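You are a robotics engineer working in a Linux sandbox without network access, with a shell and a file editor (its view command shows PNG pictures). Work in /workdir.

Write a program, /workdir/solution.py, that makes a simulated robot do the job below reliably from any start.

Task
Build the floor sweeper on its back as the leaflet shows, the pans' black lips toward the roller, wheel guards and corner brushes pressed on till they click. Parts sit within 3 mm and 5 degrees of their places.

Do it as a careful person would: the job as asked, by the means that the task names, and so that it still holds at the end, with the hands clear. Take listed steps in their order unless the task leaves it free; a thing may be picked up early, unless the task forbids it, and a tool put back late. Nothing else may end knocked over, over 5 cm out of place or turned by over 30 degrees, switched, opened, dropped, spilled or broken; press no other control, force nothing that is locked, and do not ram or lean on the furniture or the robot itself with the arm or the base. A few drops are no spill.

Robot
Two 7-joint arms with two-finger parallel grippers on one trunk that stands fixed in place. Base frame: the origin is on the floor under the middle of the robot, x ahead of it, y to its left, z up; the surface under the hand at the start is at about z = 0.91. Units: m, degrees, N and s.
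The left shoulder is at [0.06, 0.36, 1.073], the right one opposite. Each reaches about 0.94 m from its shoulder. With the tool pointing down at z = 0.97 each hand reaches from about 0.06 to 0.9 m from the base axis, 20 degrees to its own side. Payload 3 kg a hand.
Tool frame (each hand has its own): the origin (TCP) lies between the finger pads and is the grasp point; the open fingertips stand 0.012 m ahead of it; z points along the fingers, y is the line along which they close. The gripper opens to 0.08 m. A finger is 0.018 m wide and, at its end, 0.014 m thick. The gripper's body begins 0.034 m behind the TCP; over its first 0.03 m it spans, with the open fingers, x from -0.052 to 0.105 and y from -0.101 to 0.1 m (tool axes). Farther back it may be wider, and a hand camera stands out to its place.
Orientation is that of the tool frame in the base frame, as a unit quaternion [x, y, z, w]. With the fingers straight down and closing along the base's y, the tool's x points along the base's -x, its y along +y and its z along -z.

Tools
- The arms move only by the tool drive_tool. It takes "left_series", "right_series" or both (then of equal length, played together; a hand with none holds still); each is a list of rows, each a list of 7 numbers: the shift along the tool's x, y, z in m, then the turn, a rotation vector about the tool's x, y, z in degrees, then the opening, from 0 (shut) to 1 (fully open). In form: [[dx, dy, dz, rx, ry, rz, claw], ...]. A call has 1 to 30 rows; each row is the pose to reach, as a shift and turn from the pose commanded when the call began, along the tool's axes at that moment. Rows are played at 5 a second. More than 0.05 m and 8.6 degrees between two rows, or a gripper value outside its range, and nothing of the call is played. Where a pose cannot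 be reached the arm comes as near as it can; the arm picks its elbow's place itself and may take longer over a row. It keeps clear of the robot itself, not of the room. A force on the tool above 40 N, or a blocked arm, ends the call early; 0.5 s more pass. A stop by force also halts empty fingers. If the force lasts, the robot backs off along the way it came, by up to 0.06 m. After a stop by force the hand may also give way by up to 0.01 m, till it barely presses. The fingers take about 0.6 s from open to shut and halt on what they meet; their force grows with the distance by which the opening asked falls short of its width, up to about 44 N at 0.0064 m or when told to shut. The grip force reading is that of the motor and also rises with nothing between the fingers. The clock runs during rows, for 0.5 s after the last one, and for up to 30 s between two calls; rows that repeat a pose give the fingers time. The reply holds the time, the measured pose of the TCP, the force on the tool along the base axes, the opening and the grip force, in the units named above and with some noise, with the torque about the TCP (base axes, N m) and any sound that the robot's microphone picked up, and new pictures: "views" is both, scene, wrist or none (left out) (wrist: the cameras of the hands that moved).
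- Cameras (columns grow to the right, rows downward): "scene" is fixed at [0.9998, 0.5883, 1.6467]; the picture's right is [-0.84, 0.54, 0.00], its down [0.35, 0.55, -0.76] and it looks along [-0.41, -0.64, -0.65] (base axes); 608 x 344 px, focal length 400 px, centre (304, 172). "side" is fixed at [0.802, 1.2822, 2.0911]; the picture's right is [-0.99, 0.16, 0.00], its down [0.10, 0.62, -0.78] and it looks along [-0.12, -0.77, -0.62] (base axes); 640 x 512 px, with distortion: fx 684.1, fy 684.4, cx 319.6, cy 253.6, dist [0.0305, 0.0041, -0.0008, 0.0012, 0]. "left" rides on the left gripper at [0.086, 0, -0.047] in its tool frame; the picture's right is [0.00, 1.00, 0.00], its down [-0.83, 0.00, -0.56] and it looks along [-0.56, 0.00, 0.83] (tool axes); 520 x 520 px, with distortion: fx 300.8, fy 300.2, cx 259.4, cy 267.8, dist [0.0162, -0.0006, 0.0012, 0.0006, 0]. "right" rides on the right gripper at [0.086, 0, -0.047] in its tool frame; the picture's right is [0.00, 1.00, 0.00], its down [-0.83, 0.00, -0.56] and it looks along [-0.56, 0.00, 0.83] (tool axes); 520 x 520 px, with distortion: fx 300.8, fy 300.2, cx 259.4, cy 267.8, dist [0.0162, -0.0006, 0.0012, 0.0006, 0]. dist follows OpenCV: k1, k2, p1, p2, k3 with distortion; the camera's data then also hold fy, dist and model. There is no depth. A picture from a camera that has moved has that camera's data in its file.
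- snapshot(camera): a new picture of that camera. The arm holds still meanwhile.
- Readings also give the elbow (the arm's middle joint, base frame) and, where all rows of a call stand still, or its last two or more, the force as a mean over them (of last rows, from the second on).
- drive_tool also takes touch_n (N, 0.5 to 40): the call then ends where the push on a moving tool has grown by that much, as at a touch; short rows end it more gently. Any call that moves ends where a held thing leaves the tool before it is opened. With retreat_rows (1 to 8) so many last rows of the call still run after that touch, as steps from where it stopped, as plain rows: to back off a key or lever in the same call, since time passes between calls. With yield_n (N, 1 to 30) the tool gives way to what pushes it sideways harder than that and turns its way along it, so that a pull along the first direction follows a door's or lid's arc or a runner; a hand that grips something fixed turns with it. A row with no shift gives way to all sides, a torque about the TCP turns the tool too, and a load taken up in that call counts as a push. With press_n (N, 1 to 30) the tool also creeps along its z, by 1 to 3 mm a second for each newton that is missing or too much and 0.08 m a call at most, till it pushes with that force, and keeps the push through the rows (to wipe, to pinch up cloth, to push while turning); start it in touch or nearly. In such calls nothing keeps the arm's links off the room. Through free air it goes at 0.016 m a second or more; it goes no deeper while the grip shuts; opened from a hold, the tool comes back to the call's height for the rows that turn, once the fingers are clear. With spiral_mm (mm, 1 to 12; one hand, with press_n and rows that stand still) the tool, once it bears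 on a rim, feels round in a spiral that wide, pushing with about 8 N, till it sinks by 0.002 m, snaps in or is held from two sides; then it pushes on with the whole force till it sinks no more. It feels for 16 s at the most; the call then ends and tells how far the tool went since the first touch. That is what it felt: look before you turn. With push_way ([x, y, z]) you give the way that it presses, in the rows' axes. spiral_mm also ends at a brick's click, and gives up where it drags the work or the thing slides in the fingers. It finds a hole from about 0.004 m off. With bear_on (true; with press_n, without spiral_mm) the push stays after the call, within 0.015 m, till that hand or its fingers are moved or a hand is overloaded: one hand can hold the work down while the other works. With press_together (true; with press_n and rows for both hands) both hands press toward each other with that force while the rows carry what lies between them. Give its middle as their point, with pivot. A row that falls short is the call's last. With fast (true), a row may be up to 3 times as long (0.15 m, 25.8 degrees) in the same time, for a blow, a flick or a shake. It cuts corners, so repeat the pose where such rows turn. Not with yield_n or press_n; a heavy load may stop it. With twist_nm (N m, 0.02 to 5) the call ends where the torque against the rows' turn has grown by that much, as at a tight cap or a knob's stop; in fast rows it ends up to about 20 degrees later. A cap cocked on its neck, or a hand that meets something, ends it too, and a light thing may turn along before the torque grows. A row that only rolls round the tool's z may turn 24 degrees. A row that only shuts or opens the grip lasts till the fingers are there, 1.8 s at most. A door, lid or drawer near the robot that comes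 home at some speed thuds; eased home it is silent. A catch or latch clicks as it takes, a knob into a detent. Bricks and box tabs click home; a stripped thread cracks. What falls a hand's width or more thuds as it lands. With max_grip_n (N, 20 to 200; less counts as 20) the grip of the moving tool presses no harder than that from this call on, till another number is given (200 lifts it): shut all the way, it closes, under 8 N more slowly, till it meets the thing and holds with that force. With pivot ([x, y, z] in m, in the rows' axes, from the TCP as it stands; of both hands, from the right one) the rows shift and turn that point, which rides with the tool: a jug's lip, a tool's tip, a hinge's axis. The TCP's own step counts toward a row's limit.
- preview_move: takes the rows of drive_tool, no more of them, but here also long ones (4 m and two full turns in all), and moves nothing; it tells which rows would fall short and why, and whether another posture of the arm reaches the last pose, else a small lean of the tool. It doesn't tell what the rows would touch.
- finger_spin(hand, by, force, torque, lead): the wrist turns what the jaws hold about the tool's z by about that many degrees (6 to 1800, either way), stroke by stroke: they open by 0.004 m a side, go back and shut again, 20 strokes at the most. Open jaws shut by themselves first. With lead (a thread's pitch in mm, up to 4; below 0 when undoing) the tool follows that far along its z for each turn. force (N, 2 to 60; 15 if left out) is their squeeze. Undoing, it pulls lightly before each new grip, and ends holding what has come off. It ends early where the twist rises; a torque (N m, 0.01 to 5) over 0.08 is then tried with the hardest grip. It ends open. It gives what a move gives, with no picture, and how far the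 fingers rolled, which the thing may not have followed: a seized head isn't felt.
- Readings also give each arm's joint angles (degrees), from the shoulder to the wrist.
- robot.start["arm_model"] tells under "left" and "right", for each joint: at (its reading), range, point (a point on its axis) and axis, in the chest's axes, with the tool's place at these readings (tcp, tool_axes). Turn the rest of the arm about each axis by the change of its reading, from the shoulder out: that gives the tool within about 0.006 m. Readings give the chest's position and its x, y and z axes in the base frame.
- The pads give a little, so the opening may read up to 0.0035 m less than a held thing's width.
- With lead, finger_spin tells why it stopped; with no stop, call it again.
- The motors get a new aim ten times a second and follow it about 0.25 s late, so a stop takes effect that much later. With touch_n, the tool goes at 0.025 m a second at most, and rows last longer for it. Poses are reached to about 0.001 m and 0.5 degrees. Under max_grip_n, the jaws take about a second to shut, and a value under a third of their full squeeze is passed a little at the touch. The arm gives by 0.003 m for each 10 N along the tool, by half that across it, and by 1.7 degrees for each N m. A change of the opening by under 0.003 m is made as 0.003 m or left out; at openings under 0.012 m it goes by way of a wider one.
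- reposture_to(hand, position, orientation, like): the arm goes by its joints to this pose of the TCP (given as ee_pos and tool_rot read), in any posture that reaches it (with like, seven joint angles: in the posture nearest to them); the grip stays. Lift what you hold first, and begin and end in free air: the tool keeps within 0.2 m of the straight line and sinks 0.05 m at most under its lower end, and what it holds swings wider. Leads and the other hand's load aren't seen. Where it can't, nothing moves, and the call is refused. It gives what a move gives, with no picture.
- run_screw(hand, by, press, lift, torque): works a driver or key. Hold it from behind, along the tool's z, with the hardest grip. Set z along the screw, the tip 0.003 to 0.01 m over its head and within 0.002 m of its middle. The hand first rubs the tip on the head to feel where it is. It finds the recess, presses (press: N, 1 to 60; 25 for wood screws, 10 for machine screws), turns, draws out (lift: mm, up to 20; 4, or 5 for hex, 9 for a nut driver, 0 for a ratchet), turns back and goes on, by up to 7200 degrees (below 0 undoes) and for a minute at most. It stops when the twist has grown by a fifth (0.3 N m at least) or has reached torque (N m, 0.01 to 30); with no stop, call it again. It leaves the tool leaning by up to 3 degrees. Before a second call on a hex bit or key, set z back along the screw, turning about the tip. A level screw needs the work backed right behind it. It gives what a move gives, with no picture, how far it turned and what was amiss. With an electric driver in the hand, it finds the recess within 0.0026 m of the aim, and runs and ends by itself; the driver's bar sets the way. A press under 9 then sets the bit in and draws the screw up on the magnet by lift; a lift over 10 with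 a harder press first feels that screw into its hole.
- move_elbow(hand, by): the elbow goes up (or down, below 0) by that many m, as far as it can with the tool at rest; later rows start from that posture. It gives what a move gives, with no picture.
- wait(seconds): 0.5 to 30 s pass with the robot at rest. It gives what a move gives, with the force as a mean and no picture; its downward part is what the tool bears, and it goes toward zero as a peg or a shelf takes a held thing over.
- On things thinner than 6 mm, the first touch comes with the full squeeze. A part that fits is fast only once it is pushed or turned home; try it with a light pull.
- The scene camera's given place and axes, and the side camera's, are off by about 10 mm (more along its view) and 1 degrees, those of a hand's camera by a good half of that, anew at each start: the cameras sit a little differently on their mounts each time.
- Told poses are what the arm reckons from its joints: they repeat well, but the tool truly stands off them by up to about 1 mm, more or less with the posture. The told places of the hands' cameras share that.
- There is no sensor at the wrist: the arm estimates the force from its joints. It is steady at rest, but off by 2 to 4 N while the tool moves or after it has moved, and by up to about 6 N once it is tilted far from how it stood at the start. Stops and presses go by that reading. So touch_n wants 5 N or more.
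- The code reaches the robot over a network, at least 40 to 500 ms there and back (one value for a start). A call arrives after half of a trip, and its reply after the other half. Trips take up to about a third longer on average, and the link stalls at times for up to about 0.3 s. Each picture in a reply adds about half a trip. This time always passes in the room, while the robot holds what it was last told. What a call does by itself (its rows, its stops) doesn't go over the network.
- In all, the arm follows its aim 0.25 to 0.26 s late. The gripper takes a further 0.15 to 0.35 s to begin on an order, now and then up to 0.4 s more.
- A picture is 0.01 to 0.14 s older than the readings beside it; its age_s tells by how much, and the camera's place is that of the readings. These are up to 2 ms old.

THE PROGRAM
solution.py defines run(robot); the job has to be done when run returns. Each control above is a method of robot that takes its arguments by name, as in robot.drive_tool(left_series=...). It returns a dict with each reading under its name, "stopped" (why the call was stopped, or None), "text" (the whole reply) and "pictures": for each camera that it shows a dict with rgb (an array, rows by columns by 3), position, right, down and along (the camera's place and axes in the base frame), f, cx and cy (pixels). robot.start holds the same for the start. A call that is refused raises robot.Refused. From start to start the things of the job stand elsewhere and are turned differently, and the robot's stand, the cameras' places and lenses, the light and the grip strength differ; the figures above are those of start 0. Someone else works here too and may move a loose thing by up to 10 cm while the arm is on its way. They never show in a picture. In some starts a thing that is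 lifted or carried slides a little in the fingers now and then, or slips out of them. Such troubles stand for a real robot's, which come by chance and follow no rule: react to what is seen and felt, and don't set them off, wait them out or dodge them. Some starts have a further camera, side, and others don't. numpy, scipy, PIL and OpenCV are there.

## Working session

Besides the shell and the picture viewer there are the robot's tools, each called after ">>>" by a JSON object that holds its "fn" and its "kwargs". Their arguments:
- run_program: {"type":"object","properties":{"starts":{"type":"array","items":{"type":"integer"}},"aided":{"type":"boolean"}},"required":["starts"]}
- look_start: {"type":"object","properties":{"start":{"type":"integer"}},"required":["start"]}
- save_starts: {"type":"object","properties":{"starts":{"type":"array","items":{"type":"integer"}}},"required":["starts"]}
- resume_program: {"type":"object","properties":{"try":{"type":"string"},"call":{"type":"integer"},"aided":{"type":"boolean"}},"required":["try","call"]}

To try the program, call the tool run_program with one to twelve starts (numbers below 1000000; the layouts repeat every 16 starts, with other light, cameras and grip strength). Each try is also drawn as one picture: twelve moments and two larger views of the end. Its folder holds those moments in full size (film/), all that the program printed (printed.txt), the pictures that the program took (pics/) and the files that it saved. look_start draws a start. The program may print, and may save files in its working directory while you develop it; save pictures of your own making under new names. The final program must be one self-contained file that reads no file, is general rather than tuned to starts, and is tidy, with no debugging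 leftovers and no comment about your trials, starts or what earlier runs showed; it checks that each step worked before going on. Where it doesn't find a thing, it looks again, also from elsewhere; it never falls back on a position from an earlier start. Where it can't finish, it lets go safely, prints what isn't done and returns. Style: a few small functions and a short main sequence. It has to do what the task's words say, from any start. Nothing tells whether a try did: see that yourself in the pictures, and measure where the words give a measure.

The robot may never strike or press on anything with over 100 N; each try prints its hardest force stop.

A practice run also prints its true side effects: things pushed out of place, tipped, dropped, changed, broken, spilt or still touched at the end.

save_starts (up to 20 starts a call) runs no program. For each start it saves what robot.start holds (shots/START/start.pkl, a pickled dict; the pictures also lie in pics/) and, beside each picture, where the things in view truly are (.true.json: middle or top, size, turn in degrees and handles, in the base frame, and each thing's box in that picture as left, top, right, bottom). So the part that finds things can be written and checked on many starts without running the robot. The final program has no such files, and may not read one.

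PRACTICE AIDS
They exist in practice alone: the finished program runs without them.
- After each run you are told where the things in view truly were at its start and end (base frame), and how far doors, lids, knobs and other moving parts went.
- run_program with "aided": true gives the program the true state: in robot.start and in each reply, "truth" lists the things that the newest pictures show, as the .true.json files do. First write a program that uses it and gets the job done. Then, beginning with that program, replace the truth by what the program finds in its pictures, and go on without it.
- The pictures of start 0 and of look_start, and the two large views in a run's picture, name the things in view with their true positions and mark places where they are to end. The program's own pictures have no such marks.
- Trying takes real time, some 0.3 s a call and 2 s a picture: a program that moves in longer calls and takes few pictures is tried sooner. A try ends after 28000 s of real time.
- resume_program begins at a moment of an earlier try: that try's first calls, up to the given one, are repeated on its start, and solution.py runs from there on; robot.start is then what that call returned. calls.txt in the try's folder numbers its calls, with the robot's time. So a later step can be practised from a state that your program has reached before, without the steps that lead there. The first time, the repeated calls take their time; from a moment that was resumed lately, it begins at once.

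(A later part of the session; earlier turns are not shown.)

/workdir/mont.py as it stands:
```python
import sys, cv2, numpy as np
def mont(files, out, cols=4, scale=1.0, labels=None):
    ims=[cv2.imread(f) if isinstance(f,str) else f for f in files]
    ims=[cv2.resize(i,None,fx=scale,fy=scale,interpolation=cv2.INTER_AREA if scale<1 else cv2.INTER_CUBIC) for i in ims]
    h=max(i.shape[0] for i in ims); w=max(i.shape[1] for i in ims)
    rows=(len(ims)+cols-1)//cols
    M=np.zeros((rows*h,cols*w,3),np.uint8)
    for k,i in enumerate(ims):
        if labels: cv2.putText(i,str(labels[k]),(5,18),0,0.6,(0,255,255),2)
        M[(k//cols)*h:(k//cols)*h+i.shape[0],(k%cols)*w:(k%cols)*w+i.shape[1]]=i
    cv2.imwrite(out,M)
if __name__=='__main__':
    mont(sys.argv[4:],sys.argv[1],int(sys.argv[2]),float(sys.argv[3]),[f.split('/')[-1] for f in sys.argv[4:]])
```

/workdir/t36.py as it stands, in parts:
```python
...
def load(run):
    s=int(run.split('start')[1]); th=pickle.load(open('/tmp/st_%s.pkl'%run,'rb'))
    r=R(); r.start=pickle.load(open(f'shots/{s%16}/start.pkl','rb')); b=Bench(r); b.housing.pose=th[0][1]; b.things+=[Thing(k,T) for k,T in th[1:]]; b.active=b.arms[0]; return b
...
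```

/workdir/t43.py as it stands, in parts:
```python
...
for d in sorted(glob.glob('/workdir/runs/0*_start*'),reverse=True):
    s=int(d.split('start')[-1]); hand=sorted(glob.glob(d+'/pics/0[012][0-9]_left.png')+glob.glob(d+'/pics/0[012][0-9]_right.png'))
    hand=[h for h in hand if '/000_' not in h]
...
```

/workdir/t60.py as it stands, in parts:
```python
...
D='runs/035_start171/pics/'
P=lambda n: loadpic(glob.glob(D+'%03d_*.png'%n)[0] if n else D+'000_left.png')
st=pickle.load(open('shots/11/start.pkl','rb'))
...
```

```bash
cd /workdir; P=runs/045_start201/pics; ls $P | grep png | tr '\n' ' ' | sed 's/_left.png/L/g; s/_right.png/R/g' | cut -c1-700; echo; python3 - <<'E'
import json,glob,numpy as np
from mont import mont
fs=[]
for f in sorted(glob.glob('/workdir/runs/045_start201/pics/*_*t.json')):
    d=json.load(open(f)); n=int(f.split('/')[-1][:3])
    s=np.array([0.729,0.372,0.929])-d['position']; c=s@d['along']/np.linalg.norm(s)
    if n>105 and c>0.85: fs.append(f[:-4]+'png')
print([f.split('/')[-1][:5] for f in fs])
mont(fs[:12],'/tmp/m.png',4,0.75,[f.split('/')[-1] for f in fs[:12]])
E
```

```text
000L 000R 000_scene.png 000_side.png 003_scene.png 007L 010L 012L 015L 019L 021L 024L 028L 030L 032L 036L 038L 040L 043L 045L 048L 054R 058R 062R 065R 067R 070R 072R 074R 077R 083L 088L 092L 099L 103L 106L 112L 115L 122L 125L 127L 133L 136L 143L 147L 152L 158L 160L 162L 166L 168L 171L 173L 175L 177L 179L 181L 186R 188R 190R 192R 195R 199L 202L 204L 206L 208L 211L 213L 215L 217L 219L 221L 226R 228R 230R 232R 235R 237R 239R 241R 243R 248L 250L 252L 254L 256L 258L 260L 263L 265L 267L 269L 271L 273L 277R 279R 281R 284R 286R 288R 290R 292R 294R 299L 301L 303L 305L 307L 309L 311L 314L 316L 318L 320L 322L 324L 328R 330R 332R 334R 337R 339R 341R 343R 345R 352L 354L 356L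 359L 361L 363L 365L 367L 369L

['147_l', '152_l', '160_l', '162_l', '166_l', '168_l', '171_l', '195_r', '211_l', '235_r', '248_l', '263_l', '286_r', '299_l', '314_l', '337_r', '352_l', '367_l']
```

View /tmp/m.png

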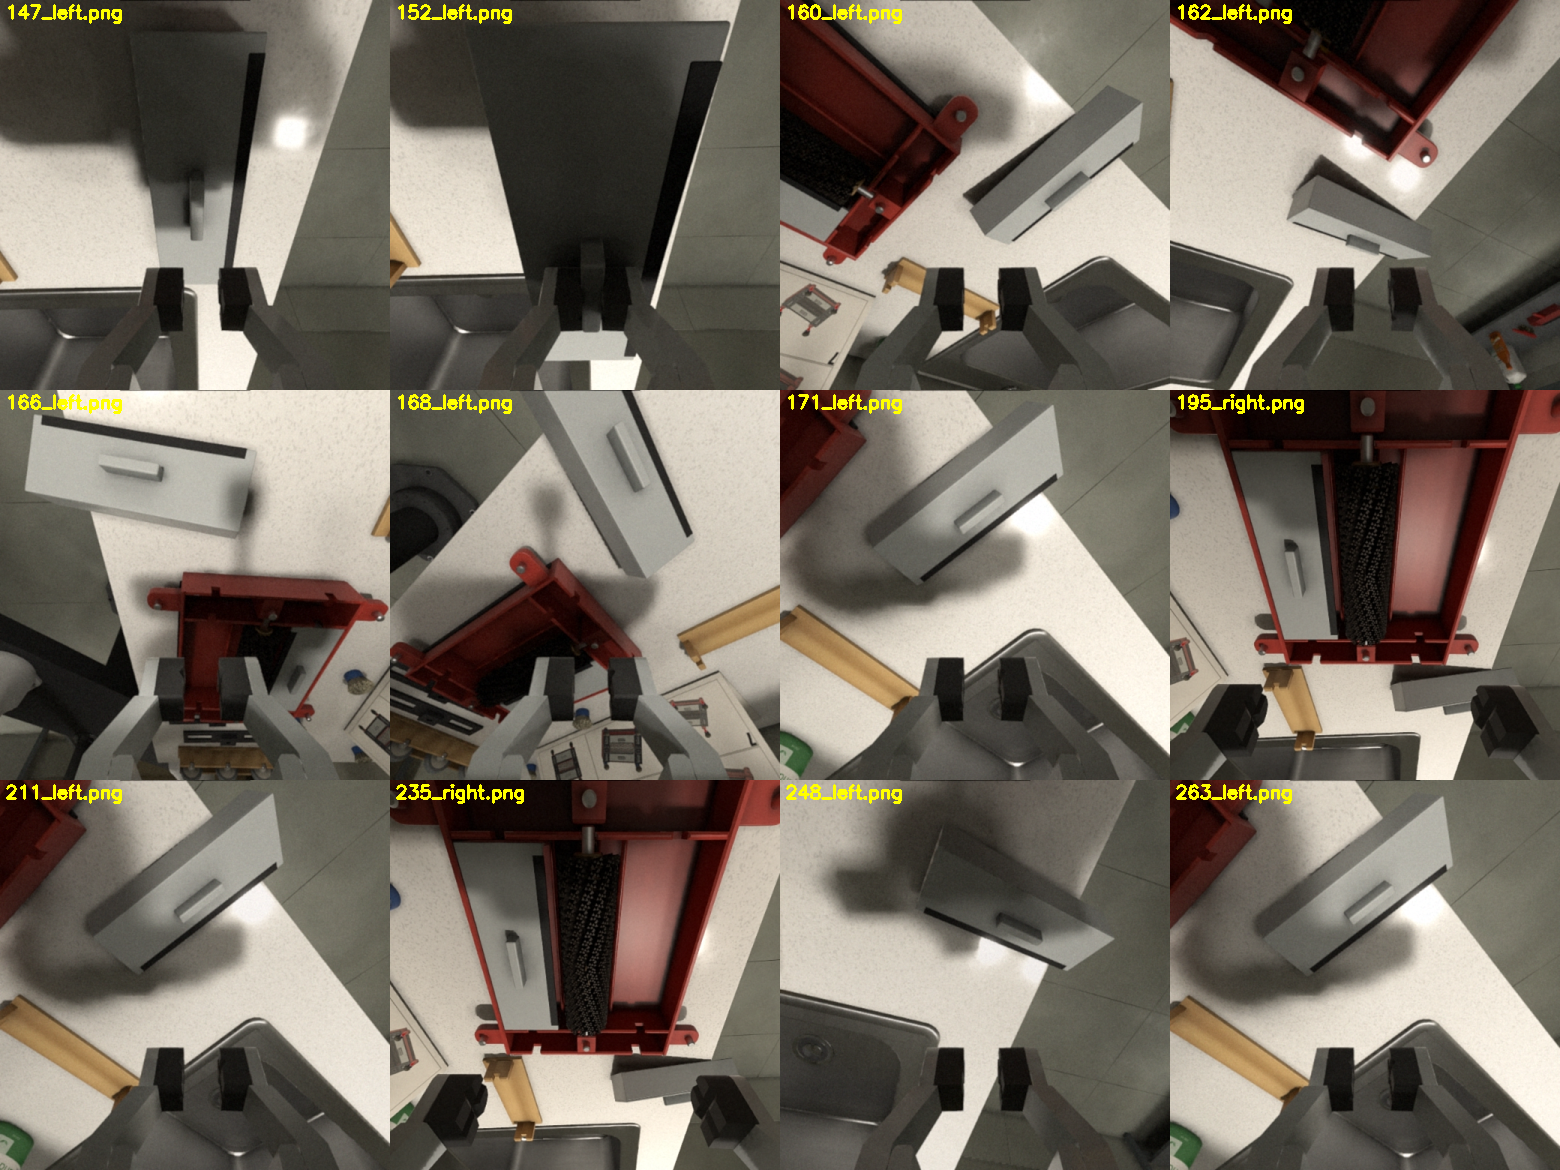

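```bash
cd /workdir; cat > /tmp/e045.txt <<'E'
199: 613 109 934 -133; 613 110 918 -133; 613 110 945 -133; 571 149 938 47; 656 70 938 -133; 498 71 942 -133; 584 -7 942 -132; 728 147 942 -133; 643 226 942 -133; 541 32 957 -133; 685 186 957 -133; 769 108 954 0; 626 -46 954 0; 601 264 954 0; 458 111 954 0
200: 675 53 934 -133; 676 53 918 -133; 675 53 945 -134; 633 93 938 47; 718 13 938 -133; 790 90 942 -134; 645 -63 942 -133; 561 16 942 -133; 706 169 942 -134; 602 -24 957 46; 747 129 957 -133; 519 55 954 0; 664 208 954 0; 686 -103 954 0; 831 50 954 0
202: 644 2 934 -137; 644 2 918 -137; 645 2 945 -137; 605 45 938 43; 684 -40 938 -137; 608 -113 942 -136; 761 32 942 -136; 682 117 942 -136; 529 -28 942 -137; 567 -70 957 -137; 721 74 957 -137; 799 -10 954 0; 489 14 954 0; 647 -154 954 0; 642 158 954 0
203: 614 92 934 -131; 614 93 918 -131; 614 93 945 -131; 570 131 938 49; 658 54 938 -131; 727 133 942 -131; 588 -26 942 -131; 639 209 942 -131; 501 50 942 -131; 683 172 957 -131; 545 12 957 -131; 596 247 954 0; 632 -63 954 0; 769 96 954 0; 458 88 954 0
204: 464 454 934 -91; 464 455 918 -91; 464 455 945 -91; 522 454 938 -91; 406 456 938 89; 520 348 942 -92; 404 351 942 -91; 524 559 942 -92; 408 562 942 -91; 466 560 957 -91; 462 349 957 -91; 351 562 954 0; 347 352 954 0; 577 347 954 0; 581 557 954 0
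205: 601 66 934 -136; 601 66 918 44; 601 66 945 -136; 642 25 938 -136; 561 107 938 44; 637 181 942 -135; 566 -49 942 -136; 717 98 942 -136; 486 33 942 -136; 677 139 957 -135; 525 -8 957 -136; 446 75 954 0; 756 57 954 0; 606 -90 954 0; 596 221 954 0
206: 636 26 934 -134; 637 27 918 -134; 637 26 945 -134; 595 67 938 46; 678 -14 938 -134; 669 143 942 -134; 604 -89 942 -134; 752 61 942 -134; 521 -8 942 -134; 710 102 957 -134; 562 -49 957 -135; 480 32 954 0; 645 -129 954 0; 792 21 954 0; 627 182 954 0
207: 644 74 934 -133; 645 75 918 -133; 645 74 945 -133; 602 114 938 47; 688 35 938 -133; 616 -43 942 -133; 760 112 942 -133; 530 37 942 -133; 674 191 942 -133; 716 152 957 -133; 573 -3 957 -134; 657 -81 954 0; 800 73 954 0; 489 75 954 0; 632 229 954 0
208: 658 -83 934 -134; 658 -83 918 -133; 657 -83 945 -133; 700 -122 938 -134; 616 -42 938 47; 689 34 942 -133; 543 -119 942 -133; 772 -46 942 -133; 628 -199 942 47; 731 -6 957 -134; 585 -159 957 -133; 814 -86 954 0; 647 73 954 0; 502 -80 954 0; 669 -238 954 0
209: 643 71 934 -135; 643 72 918 -135; 644 72 945 45; 685 31 938 -135; 602 112 938 45; 611 -44 942 -135; 528 37 942 -135; 677 187 942 -135; 759 106 942 -135; 717 146 957 -135; 569 -4 957 -134; 799 65 954 0; 635 227 954 0; 487 78 954 0; 651 -84 954 0
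210: 665 2 934 -135; 665 3 918 -135; 666 2 945 -135; 707 -38 938 -135; 624 43 938 45; 550 -33 942 -134; 633 -114 942 -134; 698 117 942 -135; 780 36 942 -135; 739 77 957 -134; 591 -73 957 -134; 509 8 954 0; 820 -4 954 0; 657 157 954 0; 673 -154 954 0
E
python3 endchk.py /tmp/e045.txt; cmp solution.py runs/045_start210/solution.py && echo "solution.py is the tested file"; grep -nE "note\(|open\(|pickle|truth|/workdir|start ?[0-9]|debug|TODO|time\.sleep" solution.py; head -24 solution.py
```

```text
199 worst level miss 1.0 mm, height miss 0 mm, turn 1 deg, seats filled 14/14, lips toward roller True
200 worst level miss 1.0 mm, height miss 0 mm, turn 1 deg, seats filled 14/14, lips toward roller True
202 worst level miss 1.5 mm, height miss 0 mm, turn 1 deg, seats filled 14/14, lips toward roller True
203 worst level miss 1.0 mm, height miss 0 mm, turn 0 deg, seats filled 14/14, lips toward roller True
204 worst level miss 1.3 mm, height miss 0 mm, turn 1 deg, seats filled 14/14, lips toward roller True
205 worst level miss 1.2 mm, height miss 0 mm, turn 1 deg, seats filled 14/14, lips toward roller True
206 worst level miss 1.4 mm, height miss 0 mm, turn 1 deg, seats filled 14/14, lips toward roller True
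207 worst level miss 1.7 mm, height miss 0 mm, turn 1 deg, seats filled 14/14, lips toward roller True
208 worst level miss 1.3 mm, height miss 0 mm, turn 1 deg, seats filled 14/14, lips toward roller True
209 worst level miss 1.4 mm, height miss 0 mm, turn 1 deg, seats filled 14/14, lips toward roller True
210 worst level miss 1.0 mm, height miss 0 mm, turn 1 deg, seats filled 14/14, lips toward roller True
solution.py is the tested file
"""Builds the floor sweeper: comb, roller, pans, wheels, wheel guards and corner brushes.

Poses are 4 x 4 matrices in the base frame. Shapes are written in mm, all else is in m.
Parts are found by their colours and then measured by fitting their shapes to the edges
that a hand camera sees: on the counter, again in the fingers, and at last in their places.
"""
import copy
import functools
import itertools
from collections import Counter, namedtuple
from dataclasses import dataclass, field

import cv2
import numpy as np
from scipy.ndimage import uniform_filter1d
from scipy.optimize import least_squares, linear_sum_assignment
from scipy.spatial import ConvexHull
from scipy.spatial.transform import Rotation

MM = 0.001
COUNTER_Z = 0.91


# ---------------------------------------------------------------- poses
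```

View /workdir/runs/045_start206/film.png

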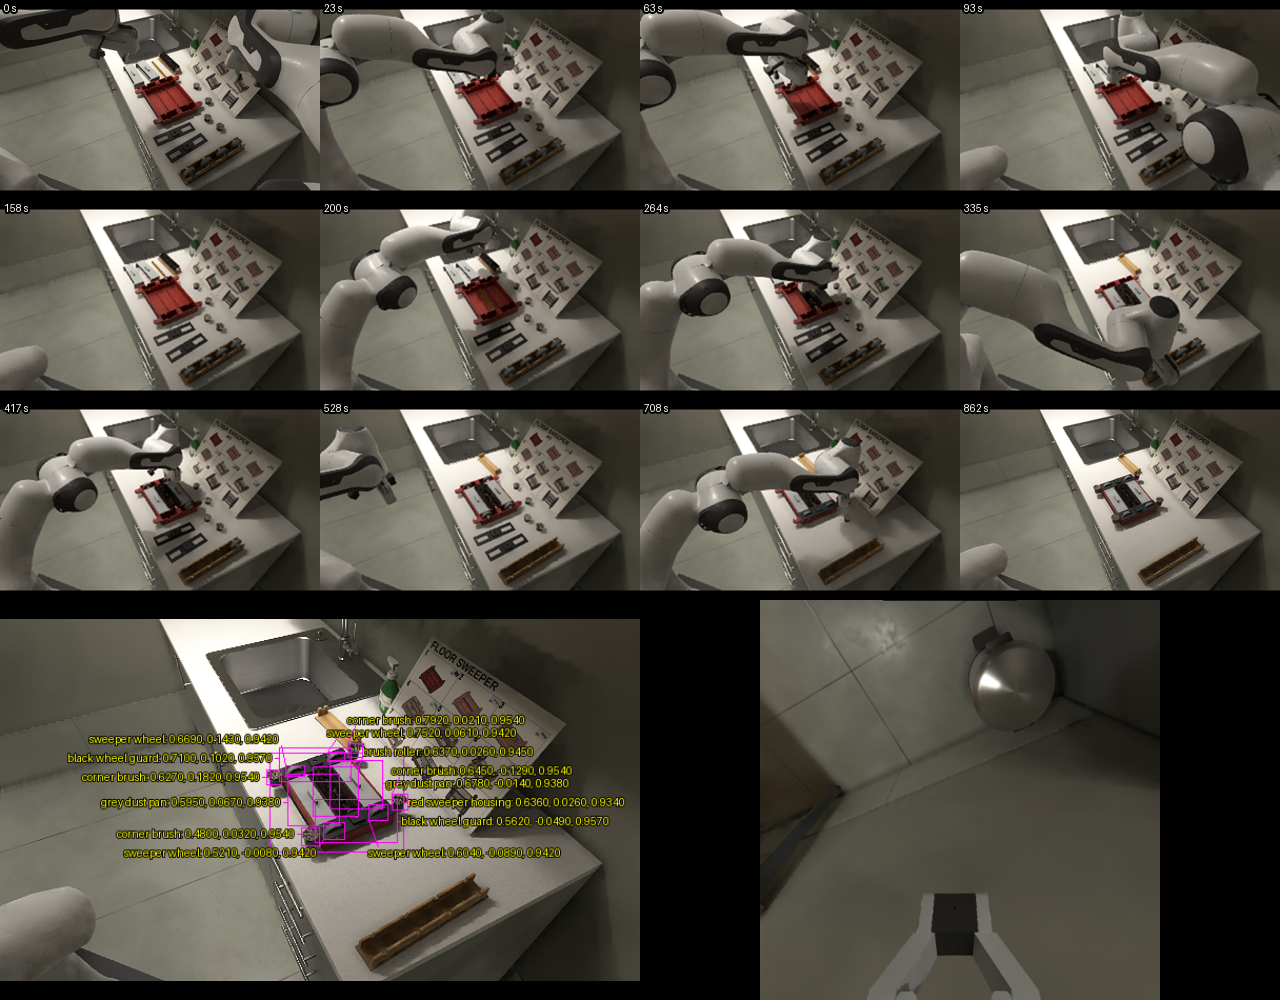

